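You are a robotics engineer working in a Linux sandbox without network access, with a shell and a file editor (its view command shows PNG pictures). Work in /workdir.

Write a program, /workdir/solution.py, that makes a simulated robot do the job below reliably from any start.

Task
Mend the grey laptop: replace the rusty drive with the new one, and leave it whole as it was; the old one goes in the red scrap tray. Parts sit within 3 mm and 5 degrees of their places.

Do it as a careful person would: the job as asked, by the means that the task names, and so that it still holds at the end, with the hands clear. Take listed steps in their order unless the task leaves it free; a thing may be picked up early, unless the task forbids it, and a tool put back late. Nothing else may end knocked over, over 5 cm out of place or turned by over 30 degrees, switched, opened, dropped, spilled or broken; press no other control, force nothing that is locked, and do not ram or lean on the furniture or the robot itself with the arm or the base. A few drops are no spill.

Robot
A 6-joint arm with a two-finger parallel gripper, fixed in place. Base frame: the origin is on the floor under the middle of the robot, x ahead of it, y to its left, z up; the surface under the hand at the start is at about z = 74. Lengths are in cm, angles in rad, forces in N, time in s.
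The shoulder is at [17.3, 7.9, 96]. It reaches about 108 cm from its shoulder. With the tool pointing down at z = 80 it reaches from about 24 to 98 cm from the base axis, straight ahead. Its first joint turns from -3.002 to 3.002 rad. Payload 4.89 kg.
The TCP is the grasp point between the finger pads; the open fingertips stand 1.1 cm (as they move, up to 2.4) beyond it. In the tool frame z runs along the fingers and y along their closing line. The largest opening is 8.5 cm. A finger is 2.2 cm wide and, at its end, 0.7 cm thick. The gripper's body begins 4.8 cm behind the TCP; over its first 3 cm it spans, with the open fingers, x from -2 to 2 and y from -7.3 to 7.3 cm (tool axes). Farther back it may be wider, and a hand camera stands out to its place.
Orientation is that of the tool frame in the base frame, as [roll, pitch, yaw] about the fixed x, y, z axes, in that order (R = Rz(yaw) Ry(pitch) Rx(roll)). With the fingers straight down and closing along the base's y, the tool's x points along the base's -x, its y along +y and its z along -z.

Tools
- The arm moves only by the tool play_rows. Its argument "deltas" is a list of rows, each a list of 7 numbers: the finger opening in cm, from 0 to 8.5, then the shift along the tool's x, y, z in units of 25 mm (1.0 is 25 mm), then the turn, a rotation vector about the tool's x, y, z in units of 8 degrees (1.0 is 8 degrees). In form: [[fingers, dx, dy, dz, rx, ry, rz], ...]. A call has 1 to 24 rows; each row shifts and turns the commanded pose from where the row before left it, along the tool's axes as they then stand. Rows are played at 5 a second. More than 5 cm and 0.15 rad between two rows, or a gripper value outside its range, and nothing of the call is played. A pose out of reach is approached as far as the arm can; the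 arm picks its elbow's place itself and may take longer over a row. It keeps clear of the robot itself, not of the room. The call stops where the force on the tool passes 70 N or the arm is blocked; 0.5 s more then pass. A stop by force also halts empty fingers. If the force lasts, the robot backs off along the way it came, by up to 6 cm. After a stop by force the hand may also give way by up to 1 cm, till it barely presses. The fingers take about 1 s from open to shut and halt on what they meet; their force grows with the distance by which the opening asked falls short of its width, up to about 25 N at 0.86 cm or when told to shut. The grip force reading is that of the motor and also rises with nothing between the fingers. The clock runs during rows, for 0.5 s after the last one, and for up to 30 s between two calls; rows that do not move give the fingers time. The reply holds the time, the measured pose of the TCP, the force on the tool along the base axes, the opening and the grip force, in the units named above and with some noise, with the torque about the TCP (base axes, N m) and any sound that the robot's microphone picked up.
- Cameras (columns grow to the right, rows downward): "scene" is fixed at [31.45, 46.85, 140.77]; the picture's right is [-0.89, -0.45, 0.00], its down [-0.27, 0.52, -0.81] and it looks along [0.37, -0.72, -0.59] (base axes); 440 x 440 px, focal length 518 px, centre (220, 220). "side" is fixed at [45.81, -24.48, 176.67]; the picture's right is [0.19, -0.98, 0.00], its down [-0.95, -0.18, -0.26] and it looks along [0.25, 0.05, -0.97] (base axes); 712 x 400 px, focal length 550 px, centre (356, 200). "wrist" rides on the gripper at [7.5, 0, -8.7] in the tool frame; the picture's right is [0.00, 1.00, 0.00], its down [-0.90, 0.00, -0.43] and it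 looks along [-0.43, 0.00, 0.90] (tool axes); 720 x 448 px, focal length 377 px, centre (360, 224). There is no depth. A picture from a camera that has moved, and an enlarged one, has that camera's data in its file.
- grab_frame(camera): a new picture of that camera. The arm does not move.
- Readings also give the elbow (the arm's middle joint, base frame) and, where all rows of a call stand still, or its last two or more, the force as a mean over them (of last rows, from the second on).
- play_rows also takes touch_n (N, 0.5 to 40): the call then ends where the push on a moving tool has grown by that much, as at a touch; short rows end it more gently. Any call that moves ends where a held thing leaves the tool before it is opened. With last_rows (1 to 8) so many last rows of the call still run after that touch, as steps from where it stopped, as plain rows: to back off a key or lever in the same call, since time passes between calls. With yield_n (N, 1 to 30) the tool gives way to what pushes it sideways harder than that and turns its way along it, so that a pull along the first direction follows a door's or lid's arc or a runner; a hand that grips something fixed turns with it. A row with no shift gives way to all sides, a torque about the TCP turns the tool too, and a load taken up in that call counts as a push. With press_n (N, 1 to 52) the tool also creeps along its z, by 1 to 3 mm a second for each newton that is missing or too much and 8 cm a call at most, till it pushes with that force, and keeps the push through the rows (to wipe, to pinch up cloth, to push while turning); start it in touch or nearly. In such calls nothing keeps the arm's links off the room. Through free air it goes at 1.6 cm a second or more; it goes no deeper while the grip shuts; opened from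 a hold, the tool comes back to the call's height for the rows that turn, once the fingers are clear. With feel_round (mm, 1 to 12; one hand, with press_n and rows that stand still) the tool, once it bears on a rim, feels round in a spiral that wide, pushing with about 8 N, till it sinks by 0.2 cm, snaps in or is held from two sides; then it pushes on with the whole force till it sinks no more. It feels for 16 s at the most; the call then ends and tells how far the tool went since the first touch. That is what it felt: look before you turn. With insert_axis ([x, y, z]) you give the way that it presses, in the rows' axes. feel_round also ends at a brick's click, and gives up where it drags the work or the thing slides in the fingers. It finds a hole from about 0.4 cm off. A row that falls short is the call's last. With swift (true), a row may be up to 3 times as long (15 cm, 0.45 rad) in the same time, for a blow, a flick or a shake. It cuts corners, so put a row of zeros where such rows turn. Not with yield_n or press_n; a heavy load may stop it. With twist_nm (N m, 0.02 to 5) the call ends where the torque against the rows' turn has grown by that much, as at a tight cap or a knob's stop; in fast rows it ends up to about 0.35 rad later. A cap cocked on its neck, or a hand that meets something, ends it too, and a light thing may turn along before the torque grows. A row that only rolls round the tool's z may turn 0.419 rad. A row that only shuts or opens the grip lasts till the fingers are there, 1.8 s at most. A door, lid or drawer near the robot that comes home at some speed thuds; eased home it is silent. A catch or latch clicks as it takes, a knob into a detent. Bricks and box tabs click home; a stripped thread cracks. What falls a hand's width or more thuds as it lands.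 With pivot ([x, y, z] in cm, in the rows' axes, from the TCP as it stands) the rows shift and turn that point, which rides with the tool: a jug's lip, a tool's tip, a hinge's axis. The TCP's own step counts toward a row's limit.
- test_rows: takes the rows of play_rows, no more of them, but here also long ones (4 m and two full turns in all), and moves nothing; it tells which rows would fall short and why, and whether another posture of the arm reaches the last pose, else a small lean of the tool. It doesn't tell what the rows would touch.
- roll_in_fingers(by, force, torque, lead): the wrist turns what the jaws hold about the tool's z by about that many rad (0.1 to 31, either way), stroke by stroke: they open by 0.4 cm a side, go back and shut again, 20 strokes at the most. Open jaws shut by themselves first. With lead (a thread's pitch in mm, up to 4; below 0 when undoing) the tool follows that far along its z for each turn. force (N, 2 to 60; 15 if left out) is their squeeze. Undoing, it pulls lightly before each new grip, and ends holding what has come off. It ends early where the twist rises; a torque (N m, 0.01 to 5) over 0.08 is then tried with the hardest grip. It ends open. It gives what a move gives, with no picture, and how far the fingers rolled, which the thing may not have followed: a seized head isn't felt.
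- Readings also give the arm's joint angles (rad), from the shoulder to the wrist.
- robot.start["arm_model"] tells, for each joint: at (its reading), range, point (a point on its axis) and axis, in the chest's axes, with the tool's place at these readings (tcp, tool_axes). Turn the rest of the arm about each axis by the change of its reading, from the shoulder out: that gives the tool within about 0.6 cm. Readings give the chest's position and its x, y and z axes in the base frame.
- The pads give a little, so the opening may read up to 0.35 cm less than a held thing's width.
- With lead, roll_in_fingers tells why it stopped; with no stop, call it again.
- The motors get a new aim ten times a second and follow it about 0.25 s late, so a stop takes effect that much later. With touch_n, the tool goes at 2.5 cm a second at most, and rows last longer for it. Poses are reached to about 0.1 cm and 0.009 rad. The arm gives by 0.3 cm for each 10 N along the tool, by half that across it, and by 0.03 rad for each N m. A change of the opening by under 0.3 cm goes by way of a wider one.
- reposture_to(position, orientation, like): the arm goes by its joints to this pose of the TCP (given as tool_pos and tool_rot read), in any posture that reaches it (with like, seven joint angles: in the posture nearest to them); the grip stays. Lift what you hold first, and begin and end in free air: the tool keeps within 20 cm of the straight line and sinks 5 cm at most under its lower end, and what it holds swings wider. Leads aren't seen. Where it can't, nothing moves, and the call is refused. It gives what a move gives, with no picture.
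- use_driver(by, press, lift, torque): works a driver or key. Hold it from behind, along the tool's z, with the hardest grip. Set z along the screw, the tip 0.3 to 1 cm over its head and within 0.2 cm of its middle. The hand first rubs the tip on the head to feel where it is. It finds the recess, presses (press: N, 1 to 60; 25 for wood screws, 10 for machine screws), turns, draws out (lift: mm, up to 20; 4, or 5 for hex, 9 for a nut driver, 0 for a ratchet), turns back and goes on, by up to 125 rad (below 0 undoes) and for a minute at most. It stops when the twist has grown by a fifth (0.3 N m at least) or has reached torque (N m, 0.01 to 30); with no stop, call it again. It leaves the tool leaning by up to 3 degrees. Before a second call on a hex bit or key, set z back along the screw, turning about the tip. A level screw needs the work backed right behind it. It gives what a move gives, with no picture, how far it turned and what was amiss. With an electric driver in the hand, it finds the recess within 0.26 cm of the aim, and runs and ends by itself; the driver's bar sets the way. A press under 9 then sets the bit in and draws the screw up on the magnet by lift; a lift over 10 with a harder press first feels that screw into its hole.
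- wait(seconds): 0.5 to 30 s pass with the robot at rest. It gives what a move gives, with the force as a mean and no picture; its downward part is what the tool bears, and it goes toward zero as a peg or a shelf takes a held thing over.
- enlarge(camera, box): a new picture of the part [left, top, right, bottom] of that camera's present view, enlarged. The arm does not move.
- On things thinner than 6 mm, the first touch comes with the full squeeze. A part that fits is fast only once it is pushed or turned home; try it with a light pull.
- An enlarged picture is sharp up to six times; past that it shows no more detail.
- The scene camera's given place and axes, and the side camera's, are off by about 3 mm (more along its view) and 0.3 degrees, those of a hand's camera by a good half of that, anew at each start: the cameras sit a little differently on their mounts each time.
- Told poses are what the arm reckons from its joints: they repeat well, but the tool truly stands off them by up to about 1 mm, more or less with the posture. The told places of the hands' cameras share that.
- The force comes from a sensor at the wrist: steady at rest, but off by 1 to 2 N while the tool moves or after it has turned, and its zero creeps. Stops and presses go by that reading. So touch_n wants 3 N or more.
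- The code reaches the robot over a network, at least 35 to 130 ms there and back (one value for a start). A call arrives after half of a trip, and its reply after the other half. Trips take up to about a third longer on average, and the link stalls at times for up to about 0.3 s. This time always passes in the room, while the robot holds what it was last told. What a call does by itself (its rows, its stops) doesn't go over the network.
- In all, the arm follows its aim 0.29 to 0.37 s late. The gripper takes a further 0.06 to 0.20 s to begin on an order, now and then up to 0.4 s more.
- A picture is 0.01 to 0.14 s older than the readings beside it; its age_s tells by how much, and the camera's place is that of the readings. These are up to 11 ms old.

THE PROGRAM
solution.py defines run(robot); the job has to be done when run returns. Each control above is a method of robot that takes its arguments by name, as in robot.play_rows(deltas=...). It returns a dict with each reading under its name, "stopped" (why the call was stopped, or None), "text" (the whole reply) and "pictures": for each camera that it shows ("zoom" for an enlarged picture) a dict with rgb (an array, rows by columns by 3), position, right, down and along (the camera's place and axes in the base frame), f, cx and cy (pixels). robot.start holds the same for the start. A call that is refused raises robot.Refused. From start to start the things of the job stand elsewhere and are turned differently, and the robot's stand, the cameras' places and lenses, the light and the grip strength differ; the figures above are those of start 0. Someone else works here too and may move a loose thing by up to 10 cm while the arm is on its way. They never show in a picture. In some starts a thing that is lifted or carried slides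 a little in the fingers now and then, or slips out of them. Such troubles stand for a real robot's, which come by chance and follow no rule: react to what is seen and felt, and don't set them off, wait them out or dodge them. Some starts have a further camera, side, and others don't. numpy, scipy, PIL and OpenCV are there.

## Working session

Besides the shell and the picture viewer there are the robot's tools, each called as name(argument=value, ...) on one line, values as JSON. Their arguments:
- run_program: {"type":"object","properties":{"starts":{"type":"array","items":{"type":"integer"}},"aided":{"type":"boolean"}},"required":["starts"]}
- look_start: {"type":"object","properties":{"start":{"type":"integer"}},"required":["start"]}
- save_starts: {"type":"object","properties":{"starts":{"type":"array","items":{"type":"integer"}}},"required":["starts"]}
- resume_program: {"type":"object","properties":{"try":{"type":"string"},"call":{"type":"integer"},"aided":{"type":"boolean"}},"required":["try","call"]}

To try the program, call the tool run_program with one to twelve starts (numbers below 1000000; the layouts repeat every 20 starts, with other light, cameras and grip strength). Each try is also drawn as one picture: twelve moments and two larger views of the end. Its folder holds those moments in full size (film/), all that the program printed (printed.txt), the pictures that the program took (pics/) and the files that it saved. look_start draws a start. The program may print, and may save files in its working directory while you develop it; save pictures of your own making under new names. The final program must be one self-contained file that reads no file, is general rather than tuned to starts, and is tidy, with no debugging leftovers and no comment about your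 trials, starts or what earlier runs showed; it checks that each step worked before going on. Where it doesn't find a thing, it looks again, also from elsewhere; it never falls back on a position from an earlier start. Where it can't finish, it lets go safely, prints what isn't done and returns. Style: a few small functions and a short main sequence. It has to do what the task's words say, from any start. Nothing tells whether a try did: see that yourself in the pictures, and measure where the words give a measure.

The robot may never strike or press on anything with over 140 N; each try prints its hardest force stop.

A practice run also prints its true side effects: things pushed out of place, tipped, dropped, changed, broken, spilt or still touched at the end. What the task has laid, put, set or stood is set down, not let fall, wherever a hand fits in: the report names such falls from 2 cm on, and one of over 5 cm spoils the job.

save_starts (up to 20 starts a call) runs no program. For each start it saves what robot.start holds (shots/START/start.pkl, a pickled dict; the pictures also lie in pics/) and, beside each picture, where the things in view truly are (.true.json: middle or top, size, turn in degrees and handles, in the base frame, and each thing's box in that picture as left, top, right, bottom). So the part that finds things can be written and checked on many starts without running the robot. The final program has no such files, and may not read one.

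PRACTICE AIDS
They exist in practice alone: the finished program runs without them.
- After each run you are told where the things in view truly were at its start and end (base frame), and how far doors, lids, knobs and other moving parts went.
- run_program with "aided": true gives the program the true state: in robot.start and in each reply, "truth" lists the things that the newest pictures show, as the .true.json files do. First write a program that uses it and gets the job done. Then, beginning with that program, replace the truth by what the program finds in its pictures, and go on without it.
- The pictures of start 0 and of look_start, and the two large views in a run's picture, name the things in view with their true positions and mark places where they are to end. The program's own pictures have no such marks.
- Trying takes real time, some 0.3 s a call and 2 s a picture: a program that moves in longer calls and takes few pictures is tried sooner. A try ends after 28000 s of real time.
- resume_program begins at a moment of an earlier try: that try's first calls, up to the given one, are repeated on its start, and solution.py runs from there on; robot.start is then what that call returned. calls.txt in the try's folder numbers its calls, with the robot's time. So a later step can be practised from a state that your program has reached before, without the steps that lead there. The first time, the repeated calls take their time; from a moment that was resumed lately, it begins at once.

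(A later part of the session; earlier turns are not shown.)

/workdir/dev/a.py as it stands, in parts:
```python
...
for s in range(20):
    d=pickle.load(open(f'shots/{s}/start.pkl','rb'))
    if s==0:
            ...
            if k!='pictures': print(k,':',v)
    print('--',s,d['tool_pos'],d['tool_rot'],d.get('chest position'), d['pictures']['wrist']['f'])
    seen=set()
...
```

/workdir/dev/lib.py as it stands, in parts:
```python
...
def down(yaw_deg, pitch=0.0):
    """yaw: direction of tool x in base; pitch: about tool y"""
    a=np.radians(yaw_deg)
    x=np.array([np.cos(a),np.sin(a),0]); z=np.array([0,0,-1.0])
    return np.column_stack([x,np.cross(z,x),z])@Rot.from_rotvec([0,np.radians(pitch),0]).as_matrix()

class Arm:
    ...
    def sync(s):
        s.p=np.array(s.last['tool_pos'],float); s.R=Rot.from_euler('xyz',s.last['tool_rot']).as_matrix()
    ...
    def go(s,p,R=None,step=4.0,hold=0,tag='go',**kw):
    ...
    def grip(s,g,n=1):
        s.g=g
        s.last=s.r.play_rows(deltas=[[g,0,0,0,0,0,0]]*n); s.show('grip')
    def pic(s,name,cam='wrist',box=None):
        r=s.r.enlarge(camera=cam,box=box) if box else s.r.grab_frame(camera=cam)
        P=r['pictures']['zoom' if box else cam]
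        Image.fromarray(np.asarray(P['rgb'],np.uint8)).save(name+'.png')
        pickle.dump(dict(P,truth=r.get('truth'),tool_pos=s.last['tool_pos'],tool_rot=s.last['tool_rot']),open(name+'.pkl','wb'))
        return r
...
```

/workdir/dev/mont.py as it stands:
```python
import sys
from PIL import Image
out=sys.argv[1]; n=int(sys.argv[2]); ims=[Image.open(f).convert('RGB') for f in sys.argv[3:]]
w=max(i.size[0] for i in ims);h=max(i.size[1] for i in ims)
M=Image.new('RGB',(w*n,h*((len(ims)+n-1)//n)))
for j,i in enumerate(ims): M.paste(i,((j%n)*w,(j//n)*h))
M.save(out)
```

View /workdir/dev/v.png

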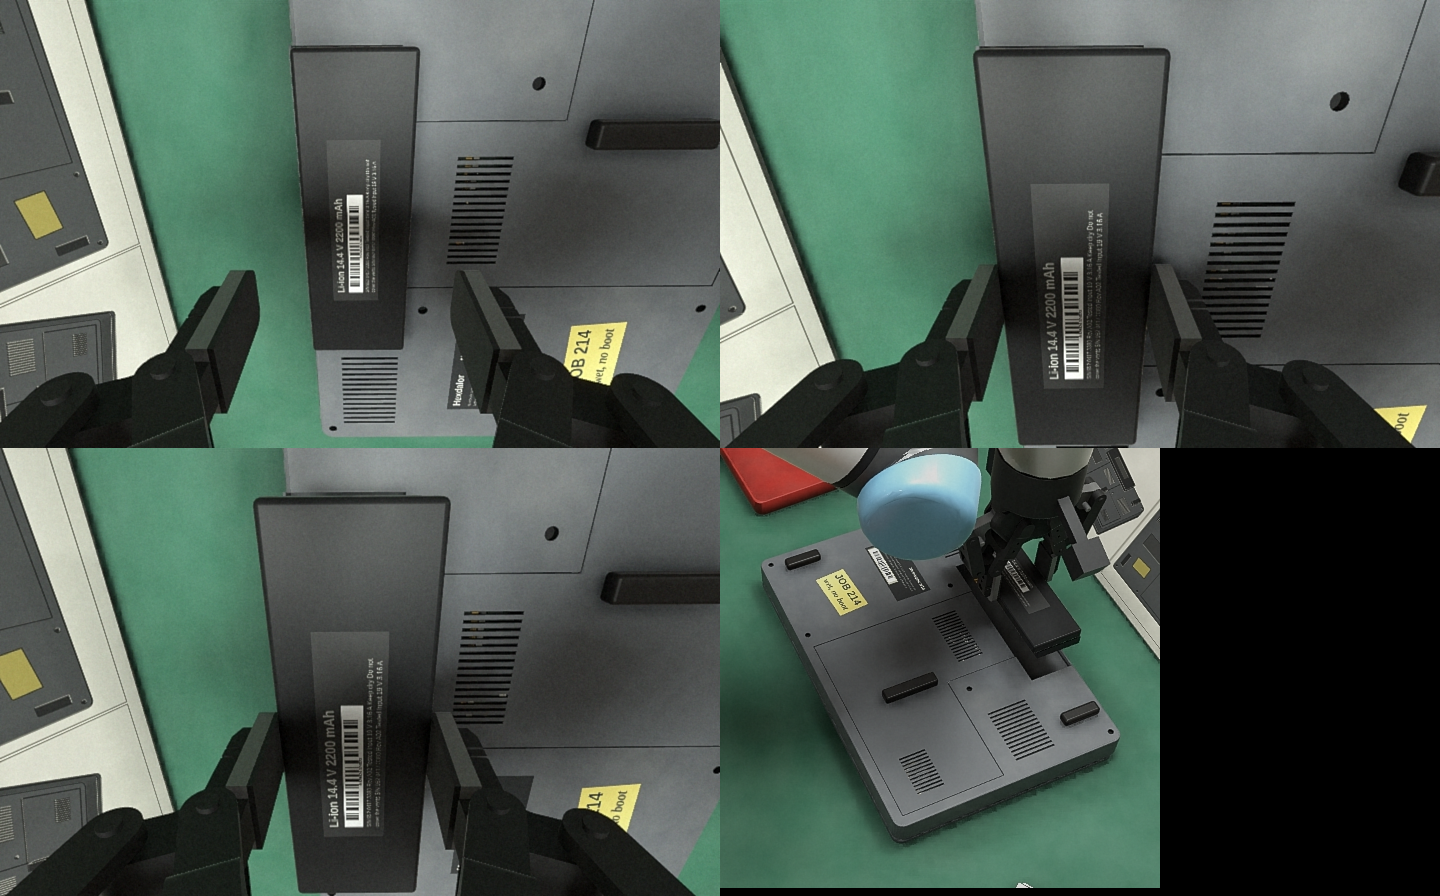

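```bash
cd /workdir; cat > dev/b.py <<'E'
import pickle, numpy as np, cv2
from PIL import Image
def proj(P,X):
    d=X-np.array(P['position']); z=d@np.array(P['along'])
    return np.stack([P['cx']+P['f']*(d@np.array(P['right']))/z,P['cy']+P['f']*(d@np.array(P['down']))/z],-1)
xs=np.arange(130,15,-0.4); ys=np.arange(60,-110,-0.4)
X=np.stack([*np.meshgrid(xs,ys,indexing='ij'),np.full((len(xs),len(ys)),74.)],-1)
ims=[]
for s in range(20):
    d=pickle.load(open(f'shots/{s}/start.pkl','rb'))
    print(s,d['arm_model']['point'][0],d['joint angles'], np.round(d['pictures']['scene']['position']), d['pictures']['scene']['f'])
    P=d['pictures']['scene']; uv=proj(P,X).astype(np.float32)
    im=cv2.remap(np.asarray(P['rgb']),uv[...,0],uv[...,1],cv2.INTER_LINEAR)
    for x in range(20,130,20): cv2.line(im,(0,int((130-x)/.4)),(8,int((130-x)/.4)),(255,255,255)); cv2.putText(im,str(x),(8,int((130-x)/.4)+4),0,0.35,(255,255,255))
    for y in range(-100,60,20): cv2.putText(im,str(y),(int((60-y)/.4)-8,im.shape[0]-3),0,0.35,(255,255,255))
    cv2.circle(im,(int(60/.4),int(124/.4)),int(95/.4),(255,255,0))
    ims.append(im)
Image.fromarray(np.vstack([np.hstack(ims[i:i+4]) for i in range(0,20,4)])).save('dev/v.png')
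E
python3 dev/b.py
```

```text
0 [6.0, 0.0, 0.0] [-0.96, -0.049, 0.0, 1.805, 1.759, 1.571, -0.96] [ 31.  47. 141.] 518.3
1 [6.0, 0.0, 0.0] [0.138, 0.031, 0.0, 1.848, 1.88, 1.571, 0.138] [ 30. -72. 156.] 433.3
2 [6.0, 0.0, 0.0] [-1.264, 0.019, 0.0, 1.796, 1.815, 1.571, -1.264] [ 10.  39. 147.] 488.7
3 [6.0, 0.0, 0.0] [-0.843, 0.155, 0.0, 1.567, 1.723, 1.571, -0.845] [ 56.  39. 163.] 352.8
4 [6.0, 0.0, 0.0] [-0.939, -0.119, 0.0, 1.806, 1.688, 1.571, -0.939] [ 56.  54. 136.] 473.4
5 [6.0, 0.0, 0.0] [-1.025, -0.159, 0.0, 2.128, 1.967, 1.573, -1.025] [ 58. -97. 188.] 584.0
6 [6.0, 0.0, 0.0] [-1.096, 0.005, 0.0, 1.963, 1.967, 1.571, -1.098] [ 64.  33. 158.] 396.4
7 [6.0, 0.0, 0.0] [-0.723, 0.019, 0.0, 1.726, 1.747, 1.571, -0.723] [ 17.  83. 159.] 604.4
8 [6.0, 0.0, 0.0] [-0.257, 0.033, 0.0, 1.864, 1.895, 1.571, -0.257] [ 54. -82. 154.] 406.1
9 [6.0, 0.0, 0.0] [0.361, 0.136, 0.0, 1.761, 1.897, 1.571, 0.361] [ 33. -51. 160.] 460.9
10 [6.0, 0.0, 0.0] [-1.344, -0.145, 0.0, 1.904, 1.759, 1.571, -1.344] [ 61. -67. 166.] 346.9
11 [6.0, 0.0, 0.0] [-1.311, -0.187, 0.0, 1.906, 1.717, 1.571, -1.309] [ 40.  43. 160.] 478.3
12 [6.0, 0.0, 0.0] [-0.236, 0.157, 0.0, 1.812, 1.969, 1.571, -0.236] [ 63. -89. 136.] 415.3
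13 [6.0, 0.0, 0.0] [-0.632, -0.063, 0.0, 1.89, 1.827, 1.573, -0.632] [ 34. -88. 140.] 457.7
14 [6.0, 0.0, 0.0] [0.023, 0.082, 0.0, 1.709, 1.789, 1.571, 0.024] [ -14. -103.  196.] 604.4
15 [6.0, 0.0, 0.0] [-1.393, 0.239, 0.0, 1.522, 1.763, 1.571, -1.393] [ 55.  73. 174.] 604.4
16 [6.0, 0.0, 0.0] [-0.976, -0.173, 0.0, 2.044, 1.869, 1.571, -0.976] [  4. 107. 170.] 604.4
17 [6.0, 0.0, 0.0] [-1.299, -0.119, 0.0, 1.913, 1.794, 1.571, -1.299] [ 65.  41. 155.] 378.2
18 [6.0, 0.0, 0.0] [0.005, 0.035, 0.0, 1.874, 1.909, 1.571, 0.003] [ 24. -76. 157.] 446.8
19 [6.0, 0.0, 0.0] [-1.339, -0.042, 0.0, 1.976, 1.936, 1.571, -1.337] [ 41.  37. 165.] 485.1
```

View /workdir/dev/v.png

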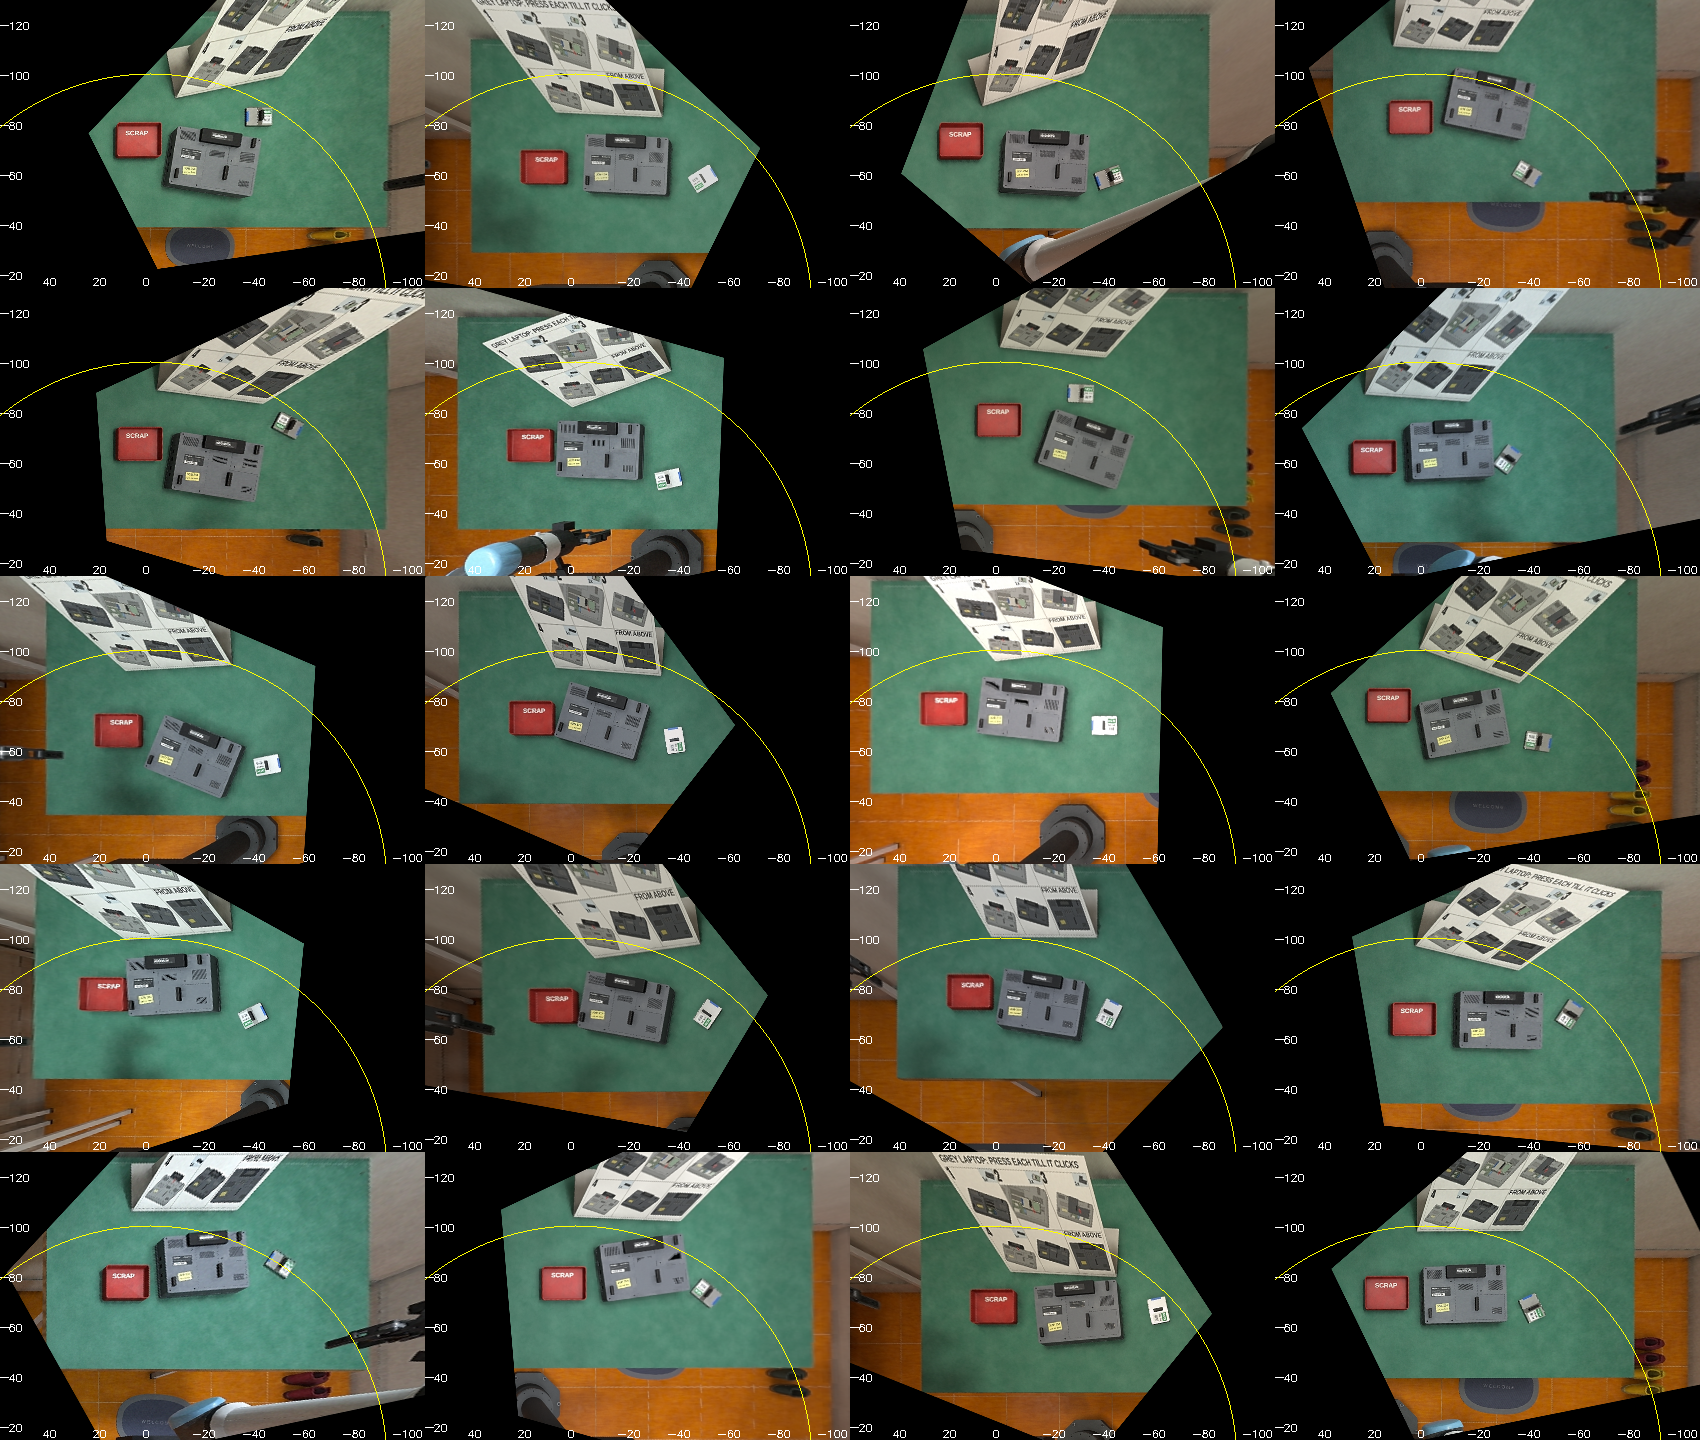

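```bash
cd /workdir; cat >> dev/lib.py <<'E'

def view(a,name,target,yaw,pitch,dist):
    R=down(yaw,pitch)
    cam=R@np.array([7.5,0,-8.7]); al=R@np.array([-0.43,0,0.903])
    p=np.array(target)-al*dist-cam
    a.go(p,R,hold=2,tag='view'); a.pic(name)
E
cat > dev/e3.py <<'E'
def run(robot):
    a=Arm(robot)
    c=np.array([62.9,-22.1]); yaw=-93
    u=np.array([np.cos(np.radians(yaw)),np.sin(np.radians(yaw))]); v=np.array([-u[1],u[0]])
    W=lambda a,b,z: np.array([*(c+a*u+b*v),z])
    a.go(a.p+[0,0,4])
    a.go([42,-20,87],down(yaw))
    a.go([42,-20,78.2],step=2,hold=2); a.pic('bat_held')
    a.go([42,-20,76.5],step=0.15,touch_n=4,tag='batdown')
    a.grip(6.5); a.go([42,-20,88]); a.g=8.5
    view(a,'bat0',[42,-20,76],-93,25.5,22)
    view(a,'bat1',[42,-20,76],177,25.5,22)
    view(a,'nobat0',W(0,0,77.3),177,25.5,30)
    view(a,'nobat1',W(0,7,77.3),177,25.5,20)
    R=down(yaw-90); a.g=3
    a.go(W(4,-4,85),R,hold=2); a.pic('cov_above')
    a.go(W(4,-4,79.9),R,step=1,hold=2)
    a.grip(0); a.pic('cov_grip')
    for i in range(7):
        a.go(a.p+[0,0,0.15],hold=2,tag='lift')
    a.go(a.p+[0,0,5],step=1,hold=2); a.pic('cov_up')
    a.go([41,12,86]); 
    a.go([41,12,77.6],step=2,hold=2); a.pic('cov_held')
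    a.go([41,12,76],step=0.15,touch_n=4,tag='covdown')
    a.grip(3); a.go([41,12,88]); a.g=8.5
    view(a,'cov0',[44,10,74.3],177,25.5,26)
    view(a,'open0',W(0,0,77.3),177,25.5,30)
    view(a,'open1',W(8,-4,76.3),177,25.5,19)
    a.g=3
    a.go(W(8.9,-5.35,84),R,hold=2); a.pic('old_above')
    a.go(W(8.9,-5.35,78.75),R,step=1,hold=2)
    a.grip(0); a.pic('old_grip')
    for i in range(7):
        a.go(a.p+[0,0,0.15],hold=2,tag='lift')
    a.go(a.p+[0,0,6],step=1,hold=2); a.pic('old_up')
    a.go([62.3,11,86],down(180))
    a.go([62.3,11,78.8],step=2,hold=2); a.pic('old_held')
    a.go([62.3,11,77],step=0.15,touch_n=4,tag='olddown')
    a.grip(3); a.go([62.3,11,88]); a.g=8.5
    view(a,'tray0',[62.3,11,75],180,25.5,22)
    view(a,'empty0',W(0,0,77.3),177,25.5,30)
    view(a,'empty1',W(8,-4,76.3),177,25.5,19)
    view(a,'empty2',W(8,-4,76.3),177,0,19)
    view(a,'empty3',W(7,-5,76.3),267,0,19)
    view(a,'new0',[58.2,-51.1,75],211,25.5,19)
    print(a.last['truth'])
E
cat dev/lib.py dev/e3.py > solution.py
```

```text
(no output)
```

resume_program(try="003_start1", call=47, aided=true)

```text
start 1: the program ran to its end; ended at 164 s after 73 calls; force stops 0; side effects: none; picture: runs/004_start1/film.png
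truly, at the start (base frame, cm): grey laptop middle [62.9, -22.1, 76.1], turned -93.0 degrees; new drive middle [58.2, -51.1, 74.9], turned 121.0 degrees; grey bay cover middle [60.8, -27.6, 77.6], turned -93.0 degrees; slim battery middle [71.3, -22.5, 77.3], turned -93.0 degrees; rusty drive middle [57.1, -30.7, 76.1], turned -93.0 degrees; scrap top [62.3, 11.0, 74.4], turned -90.0 degrees; red scrap tray middle [62.3, 11.0, 75.1], turned -90.0 degrees
truly, at the end (base frame, cm): grey laptop middle [62.9, -22.1, 76.1], turned -93.0 degrees; new drive middle [58.2, -51.1, 74.9], turned 121.0 degrees; grey bay cover middle [42.9, 10.4, 74.6], turned -93.0 degrees; slim battery middle [42.1, -20.1, 75.1], turned -93.0 degrees; rusty drive middle [62.4, 11.0, 75.3], turned -90.0 degrees; scrap top [62.3, 11.0, 74.4], turned -90.0 degrees; small memory module middle [67.1, -22.6, 75.6], turned -93.0 degrees
 row 9: the force on the tool changed by as much as was asked; the commanded pose now lies on the row's line, as far along as the tool got"]
grip t 147.5 pos [62.34, 11.01, 77.88] rot [3.136, 0.001, -3.14] F [0.0, -0.4, 0.7] T [0.08, -0.01, 0.04] gap 3.04 0.1 stop None ['mean force: [-0.11, -0.57, 0.69]']
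go t 148.7 pos [62.18, 11.07, 87.98] rot [3.136, 0.001, -3.14] F [-0.7, 0.7, -0.1] T [-0.07, -0.09, -0.01] gap 3.04 0.2 stop None []
view t 150.6 pos [65.25, 11.06, 85.92] rot [-3.142, -0.443, 3.137] F [-0.4, -0.6, 0.5] T [0.11, -0.09, -0.03] gap 8.52 0.0 stop None ['mean force: [-0.88, -0.22, 0.46]']
view t 153.6 pos [65.82, -22.16, 96.35] rot [-3.135, -0.443, 3.088] F [-0.7, 0.0, -0.8] T [0.04, -0.01, 0.01] gap 8.52 0.0 stop None ['mean force: [-0.69, -0.74, -0.19]']
view t 155.7 pos [61.43, -30.01, 84.33] rot [-3.135, -0.443, 3.086] F [-0.9, -0.8, -0.4] T [0.13, -0.08, -0.02] gap 8.52 0.0 stop None ['mean force: [-0.54, -1.05, -0.67]']
view t 157.8 pos [57.74, -29.74, 84.96] rot [-3.14, -0.004, 3.088] F [-0.8, 0.0, 0.5] T [0.04, -0.1, 0.0] gap 8.52 0.0 stop None ['mean force: [-0.49, -0.42, 0.25]']
view t 161.4 pos [57.4, -29.45, 84.88] rot [-3.14, -0.005, -1.627] F [1.2, -1.7, -1.3] T [0.29, 0.17, 0.04] gap 8.52 0.1 stop None ['mean force: [1.02, -0.98, -1.3]']
view t 164.3 pos [60.64, -49.44, 83.17] rot [-3.138, -0.447, -2.604] F [0.1, -0.1, -1.3] T [0.0, 0.09, 0.03] gap 8.52 0.1 stop None ['mean force: [-0.1, -0.82, -0.88]']
[{'name': 'grey laptop', 'centre': [62.9, -22.1, 76.1], 'size': [32.0, 22.2, 4.2], 'yaw': -93.0, 'tilt': 0, 'foot_top_z': [74.0, 78.2]}, {'name': 'new drive', 'centre': [58.2, -51.1, 74.9], 'size': [10.0, 7.2, 1.8], 'yaw': 121.0, 'tilt': 0, 'foot_top_z': [74.0, 75.7]}, {'name': 'grey bay cover', 'centre': [42.9, 10.4, 74.6], 'size': [19.0, 16.5, 1.1], 'yaw': -93.0, 'tilt': 0, 'foot_top_z': [74.0, 75.1]}, {'name': 'slim battery', 'centre': [42.1, -20.1, 75.1], 'size': [14.8, 4.9, 2.1], 'yaw': -93.0, 'tilt': 0, 'foot_top_z': [74.0, 76.1]}, {'name': 'rusty drive', 'centre': [62.4, 11.0, 75.3], 'size': [10.0, 7.2, 1.8], 'yaw': -90.0, 'tilt': 0, 'foot_top_z':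 [74.4, 76.1]}, {'name': 'scrap', 'top': [62.3, 11.0, 74.4], 'size': [16.4, 12.4], 'yaw': -90.0}, {'name': 'small memory module', 'centre': [63.7, -22.4, 75.6], 'size': [6.8, 3.0, 0.3], 'yaw': -93.0, 'tilt': 0, 'foot_top_z': [75.4, 75.7]}, {'name': 'small memory module', 'centre': [67.1, -22.6, 75.6], 'size': [6.8, 3.0, 0.3], 'yaw': -93.0, 'tilt': 0, 'foot_top_z': [75.4, 75.7]}]
```

```bash
cd /workdir/runs/004_start1; grep -E '^(lift|grip|.*down)' printed.txt | sed 's/stop .*mean force/MF/; s/stop stopped.*//' | cut -c1-190; python3 ../../dev/mont.py ../../dev/v.png 3 bat_held.png bat1.png nobat1.png cov_grip.png cov_up.png cov0.png open0.png open1.png old_up.png tray0.png empty1.png new0.png
```

```text
batdown t 75.7 pos [42.07, -20.11, 77.53] rot [-3.137, 0.004, -1.625] F [0.0, -0.3, -2.8] T [0.02, 0.02, 0.01] gap 4.91 26.2 
grip t 77.0 pos [42.07, -20.11, 77.53] rot [-3.137, 0.004, -1.625] F [-0.1, 0.1, -0.7] T [-0.03, 0.01, 0.01] gap 6.56 0.0 MF: [-0.07, 0.29, -0.9]']
grip t 94.0 pos [58.75, -25.88, 79.98] rot [-3.134, -0.001, 3.094] F [-1.2, -1.5, 1.0] T [-0.26, -0.18, 0.0] gap 1.21 26.5 MF: [-1.39, -0.55, 1.33]', 'heard: pop']
lift t 95.4 pos [58.74, -25.93, 79.98] rot [-3.134, -0.001, 3.094] F [0.9, -4.0, -2.0] T [-0.08, -0.12, 0.01] gap 1.21 27.1 MF: [1.44, -2.81, -2.21]', 'heard: snap']
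lift t 96.7 pos [58.68, -25.83, 80.15] rot [-3.136, -0.002, 3.094] F [-1.0, -1.2, 0.9] T [-0.11, -0.19, -0.04] gap 1.21 26.3 MF: [-1.0, -0.99, 0.93]', 'heard: pop']
lift t 97.9 pos [58.7, -25.82, 80.35] rot [-3.136, -0.002, 3.094] F [-1.3, 0.6, 0.4] T [-0.1, -0.16, -0.05] gap 1.21 26.5 MF: [-1.39, 0.28, 0.51]']
lift t 99.1 pos [58.71, -25.81, 80.53] rot [-3.136, -0.002, 3.094] F [-1.4, 0.6, -0.3] T [-0.09, -0.19, -0.03] gap 1.21 26.3 MF: [-1.35, 0.48, 0.01]']
lift t 100.4 pos [58.69, -25.82, 80.6] rot [-3.136, -0.002, 3.094] F [-1.9, 0.9, 0.0] T [-0.15, -0.25, -0.02] gap 1.21 26.6 MF: [-1.79, 0.68, -0.09]']
lift t 101.6 pos [58.68, -25.82, 80.79] rot [-3.136, -0.002, 3.094] F [-1.9, 1.2, 0.1] T [-0.18, -0.27, -0.04] gap 1.21 26.9 MF: [-1.55, 1.0, 0.36]']
lift t 102.9 pos [58.71, -25.82, 80.97] rot [-3.136, -0.002, 3.094] F [-2.0, 0.5, 0.6] T [-0.08, -0.27, -0.02] gap 1.21 26.6 MF: [-1.78, 0.79, 0.3]']
covdown t 111.9 pos [40.8, 12.04, 76.92] rot [-3.136, -0.002, 3.093] F [-0.4, -0.4, 0.2] T [0.07, -0.05, -0.05] gap 1.21 26.6 
grip t 113.1 pos [40.8, 12.04, 76.92] rot [-3.136, -0.002, 3.093] F [-0.5, -0.1, 0.1] T [0.02, -0.07, -0.03] gap 2.99 0.0 MF: [-0.42, -0.14, 0.27]']
grip t 127.5 pos [57.06, -30.69, 78.68] rot [3.14, 0.002, 3.093] F [-0.1, 1.3, 0.5] T [0.18, -0.04, 0.06] gap 1.0 26.9 MF: [-0.35, 0.44, 0.3]']
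lift t 128.9 pos [57.06, -30.69, 78.68] rot [3.14, 0.002, 3.094] F [-0.4, -0.2, -2.4] T [0.09, -0.08, 0.07] gap 1.0 27.1 MF: [-0.18, -0.19, -2.41]']
lift t 130.2 pos [57.07, -30.72, 78.95] rot [3.14, 0.002, 3.091] F [-0.1, 0.0, -1.2] T [0.02, -0.01, -0.01] gap 1.0 26.7 MF: [-0.08, -0.22, -1.01]', 'heard: pop']
lift t 131.4 pos [57.09, -30.69, 79.12] rot [3.14, 0.002, 3.091] F [-0.2, -0.2, -1.0] T [0.05, -0.02, -0.02] gap 1.0 26.7 MF: [-0.47, 0.05, -0.87]']
lift t 132.6 pos [57.07, -30.72, 79.24] rot [3.14, 0.002, 3.091] F [0.0, -0.2, -1.3] T [0.04, 0.02, -0.03] gap 1.0 26.7 MF: [-0.21, -0.3, -1.41]']
lift t 133.9 pos [57.07, -30.71, 79.42] rot [3.14, 0.002, 3.091] F [-0.2, -0.2, -1.2] T [0.04, -0.03, -0.03] gap 1.0 26.8 MF: [-0.53, -0.07, -1.39]']
lift t 135.1 pos [57.06, -30.68, 79.56] rot [3.14, 0.002, 3.091] F [-0.1, -0.6, -0.4] T [0.09, -0.03, -0.02] gap 1.0 26.2 MF: [0.03, -0.6, -0.3]']
lift t 136.3 pos [57.07, -30.7, 79.74] rot [3.14, 0.002, 3.091] F [-0.9, 0.1, -0.9] T [-0.02, -0.13, -0.05] gap 1.0 26.8 MF: [-0.61, -0.36, -0.94]']
olddown t 146.2 pos [62.34, 11.01, 77.88] rot [3.136, 0.001, -3.14] F [-0.1, -0.4, 0.9] T [0.09, 0.01, 0.04] gap 1.0 26.0 
grip t 147.5 pos [62.34, 11.01, 77.88] rot [3.136, 0.001, -3.14] F [0.0, -0.4, 0.7] T [0.08, -0.01, 0.04] gap 3.04 0.1 MF: [-0.11, -0.57, 0.69]']
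```

View /workdir/dev/v.png

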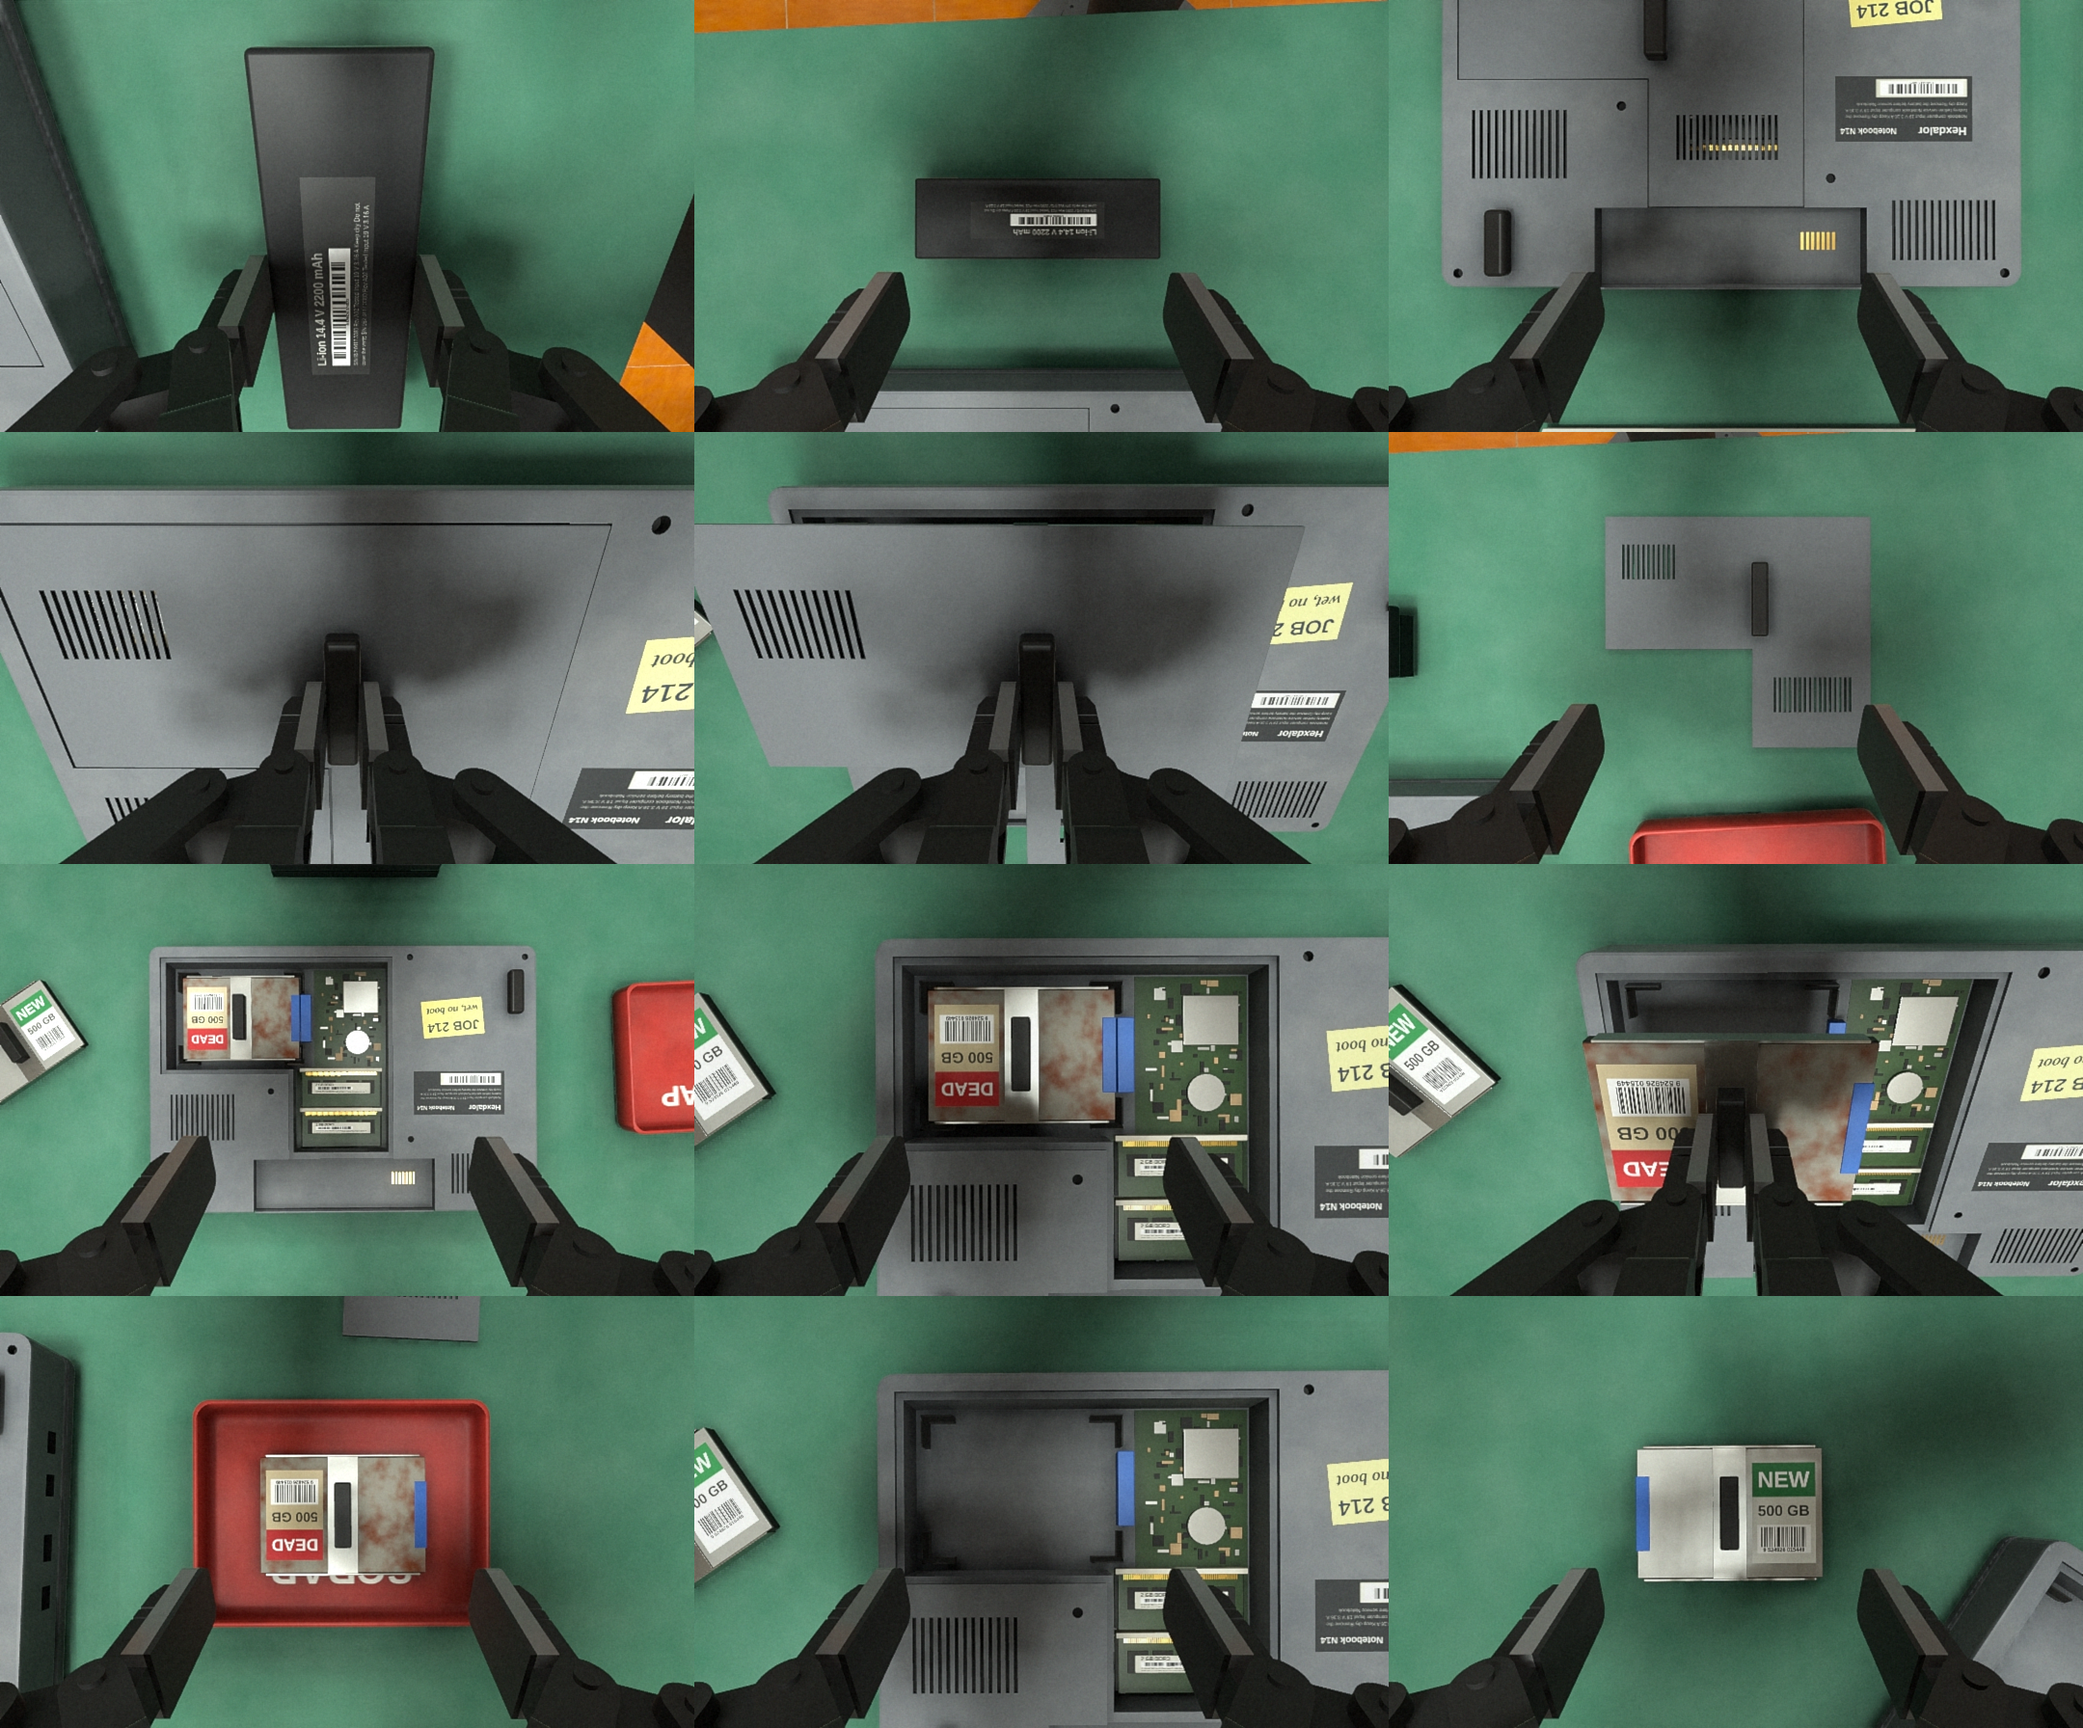

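```bash
cd /workdir; tail -2 runs/004_start1/calls.txt; cat > dev/e4.py <<'E'
def trial(a,W,R,u,v,zseat,offs,name):
    for du,dv,dyaw in offs:
        Rr=Rot.from_euler('z',dyaw,degrees=True).as_matrix()@R
        a.sync(); a.go(W(u+du,v+dv,zseat+1.8),Rr,hold=1,tag='x')
        a.sync(); a.go(W(u+du,v+dv,zseat+1.5),Rr,hold=2,tag='x')
        print('== trial',name,du,dv,dyaw,'aim',W(u+du,v+dv,zseat).round(2))
        a.go(W(u+du,v+dv,zseat-0.6),step=0.15,touch_n=4,tag='== touch')
        for i in range(3):
            a.go(a.p-[0,0,0.15],hold=2,tag='== press')
        a.pic('%s_%d_%d_%d'%(name,du*100,dv*100,dyaw))
        if (du,dv,dyaw)!=(0,0,0): a.go(a.p+[0,0,2.4],step=0.4,tag='== out')
def run(robot):
    a=Arm(robot)
    c=np.array([62.9,-22.1]); yaw=-93
    u=np.array([np.cos(np.radians(yaw)),np.sin(np.radians(yaw))]); v=np.array([-u[1],u[0]])
    W=lambda a,b,z: np.array([*(c+a*u+b*v),z])
    view(a,'new1',[58.2,-51.1,75],121,25.5,19)
    view(a,'new2',[58.2,-51.1,75],31,25.5,19)
    a.g=3; a.sync()
    a.go([58.2,-51.1,82],down(31),hold=2); a.pic('new_above'); print(a.last['text']); a.sync()
    a.go([58.2,-51.1,77.5],down(31),step=1,hold=2)
    a.grip(0); a.pic('new_grip')
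    a.go(a.p+[0,0,6],step=1); 
    R=down(yaw-90)
    a.go(W(8.9,-5.35,83),R,hold=2); a.pic('new_hover')
    trial(a,W,R,8.9,-5.35,78.7,[(0.3,0,0),(0,0.3,0),(0.15,0.15,0),(0,0,3),(0,0,0)],'new')
    a.go(a.p+[0,0,0.4]); a.grip(3); a.go(a.p+[0,0,6],hold=2); a.pic('new_in')
    a.go([40.8,12.04,84],R,hold=2); a.pic('cov_above2'); a.sync()
    a.go([40.8,12.04,76.7],R,step=1,hold=2); a.grip(0); a.pic('cov_grip2'); a.go(a.p+[0,0,6],step=1)
    a.go(W(4,-4,83),R,hold=2); a.pic('cov_hover')
    trial(a,W,R,4,-4,79.8,[(0.3,0,0),(0,0.3,0),(0.15,0.15,0),(0,0,2),(0,0,0)],'cov')
    a.go(a.p+[0,0,0.4]); a.grip(3); a.go(a.p+[0,0,6],hold=2); a.pic('cov_in')
    R=down(yaw); a.g=6.5
    a.go([42.07,-20.11,85],R,hold=2); a.pic('bat_above2'); a.sync()
    a.go([42.07,-20.11,77.3],R,step=1,hold=2); a.grip(0); a.pic('bat_grip2'); a.go(a.p+[0,0,6],step=1)
    a.go(W(0,8.4,83),R,hold=2); a.pic('bat_hover')
    trial(a,W,R,0,8.4,79.5,[(0.3,0,0),(0,-0.3,0),(0.15,0.15,0),(0,0,2),(0,0,0)],'bat')
    a.go(a.p+[0,0,0.4]); a.grip(6.5); a.go(a.p+[0,0,6],hold=2); a.pic('bat_in')
    view(a,'end',W(0,0,77.3),177,25.5,30)
E
cat dev/lib.py dev/e4.py > solution.py
```

```text
119 164.3 s play_rows
120 164.3 s grab_frame
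```

resume_program(try="004_start1", call=120, aided=true)

```text
start 1: the program ran to its end; ended at 379 s after 159 calls; force stops 0; side effects: none; picture: runs/005_start1/film.png
truly, at the start (base frame, cm): grey laptop middle [62.9, -22.1, 76.1], turned -93.0 degrees; new drive middle [58.2, -51.1, 74.9], turned 121.0 degrees; grey bay cover middle [60.8, -27.6, 77.6], turned -93.0 degrees; slim battery middle [71.3, -22.5, 77.3], turned -93.0 degrees; rusty drive middle [57.1, -30.7, 76.1], turned -93.0 degrees; scrap top [62.3, 11.0, 74.4], turned -90.0 degrees; red scrap tray middle [62.3, 11.0, 75.1], turned -90.0 degrees
truly, at the end (base frame, cm): grey laptop middle [62.9, -22.1, 76.1], turned -93.0 degrees; new drive middle [57.1, -30.7, 76.1], turned -94.0 degrees; grey bay cover middle [60.8, -27.5, 77.6], turned -93.0 degrees; slim battery middle [71.5, -22.5, 78.0], turned -92.0 degrees; rusty drive middle [62.4, 11.0, 75.3], turned -90.0 degrees; scrap top [62.3, 11.0, 74.4], turned -90.0 degrees; small memory module middle [67.1, -22.6, 75.6], turned -93.0 degrees; small memory module middle [63.6, -22.4, 75.6], turned -93.0 degrees; leaflet middle [93.1, -14.2, 87.3], turned -93.0 degrees; red scrap tray middle [62.3, 11.0, 75.1], turned -90.0 degrees
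2.7, -0.8] T [0.05, -0.03, -0.2] gap 4.88 26.4 stop None ['mean force: [1.38, 2.59, -0.78]']
== press t 360.2 pos [71.4, -22.51, 80.17] rot [-3.141, 0.007, -1.59] F [0.5, 2.7, 1.8] T [-0.08, -0.01, -0.15] gap 4.88 26.4 stop None ['mean force: [0.71, 2.99, 1.84]']
== press t 361.4 pos [71.39, -22.5, 80.15] rot [-3.14, 0.005, -1.59] F [2.1, 3.0, 3.2] T [-0.16, -0.04, -0.16] gap 4.88 27.0 stop None ['mean force: [2.15, 3.16, 3.28]']
== out t 363.7 pos [71.28, -22.55, 82.23] rot [3.142, 0.01, -1.585] F [-0.6, 0.5, -2.5] T [-0.07, -0.07, -0.02] gap 4.88 26.4 stop None []
x t 364.8 pos [71.31, -22.54, 81.32] rot [-3.142, -0.007, -1.623] F [-0.3, -0.9, -1.4] T [0.15, -0.01, 0.02] gap 4.88 26.0 stop None []
x t 366.0 pos [71.32, -22.51, 81.0] rot [3.136, 0.004, -1.623] F [-0.2, -0.1, -1.8] T [0.02, -0.01, 0.0] gap 4.88 26.4 stop None ['mean force: [-0.27, 0.0, -2.19]']
== trial bat 0 0 0 aim [ 71.29 -22.54  79.5 ]
== touch t 367.7 pos [71.34, -22.48, 80.47] rot [3.136, 0.004, -1.623] F [0.1, 0.2, -1.9] T [-0.02, 0.0, -0.01] gap 4.88 26.4 stop stopped in row 6: the force on the tool changed by as much as was asked; the commanded pose now lies on the row's line, as far along as the tool got ["stopped in row 6: the force on the tool changed by as much as was asked; the commanded pose now lies on the row's line, as far along as the tool got"]
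== press t 369.0 pos [71.29, -22.46, 80.36] rot [3.138, 0.005, -1.623] F [0.0, 3.4, 0.0] T [-0.04, -0.03, -0.01] gap 4.88 26.9 stop None ['mean force: [0.29, 3.41, -0.18]']
== press t 370.2 pos [71.27, -22.43, 80.25] rot [3.138, 0.005, -1.623] F [0.9, 3.2, -0.1] T [-0.04, 0.05, 0.01] gap 4.88 25.4 stop None ['mean force: [0.74, 2.92, -0.38]']
== press t 371.4 pos [71.32, -22.44, 80.06] rot [3.14, 0.005, -1.623] F [1.0, 2.8, -0.5] T [0.07, -0.03, -0.02] gap 4.88 26.7 stop None ['mean force: [0.87, 3.26, -0.23]']
go t 372.5 pos [71.27, -22.47, 80.37] rot [3.136, 0.007, -1.623] F [0.6, 2.9, -2.3] T [0.03, 0.04, -0.01] gap 4.88 26.5 stop None []
grip t 373.8 pos [71.25, -22.54, 80.39] rot [-3.138, 0.003, -1.623] F [0.4, 0.5, -0.1] T [-0.07, 0.04, -0.01] gap 6.56 0.0 stop None ['mean force: [0.28, 1.0, -0.38]']
go t 375.2 pos [71.24, -22.55, 86.41] rot [3.141, 0.005, -1.623] F [0.1, 0.0, 0.2] T [0.02, 0.02, 0.0] gap 6.56 0.2 stop None ['mean force: [-0.4, 0.34, 0.31]']
view t 378.9 pos [65.9, -22.29, 96.14] rot [-3.14, -0.443, 3.093] F [-1.5, 0.1, 0.6] T [-0.01, -0.25, -0.06] gap 6.56 0.1 stop None ['mean force: [-1.66, 0.03, 0.73]']
```

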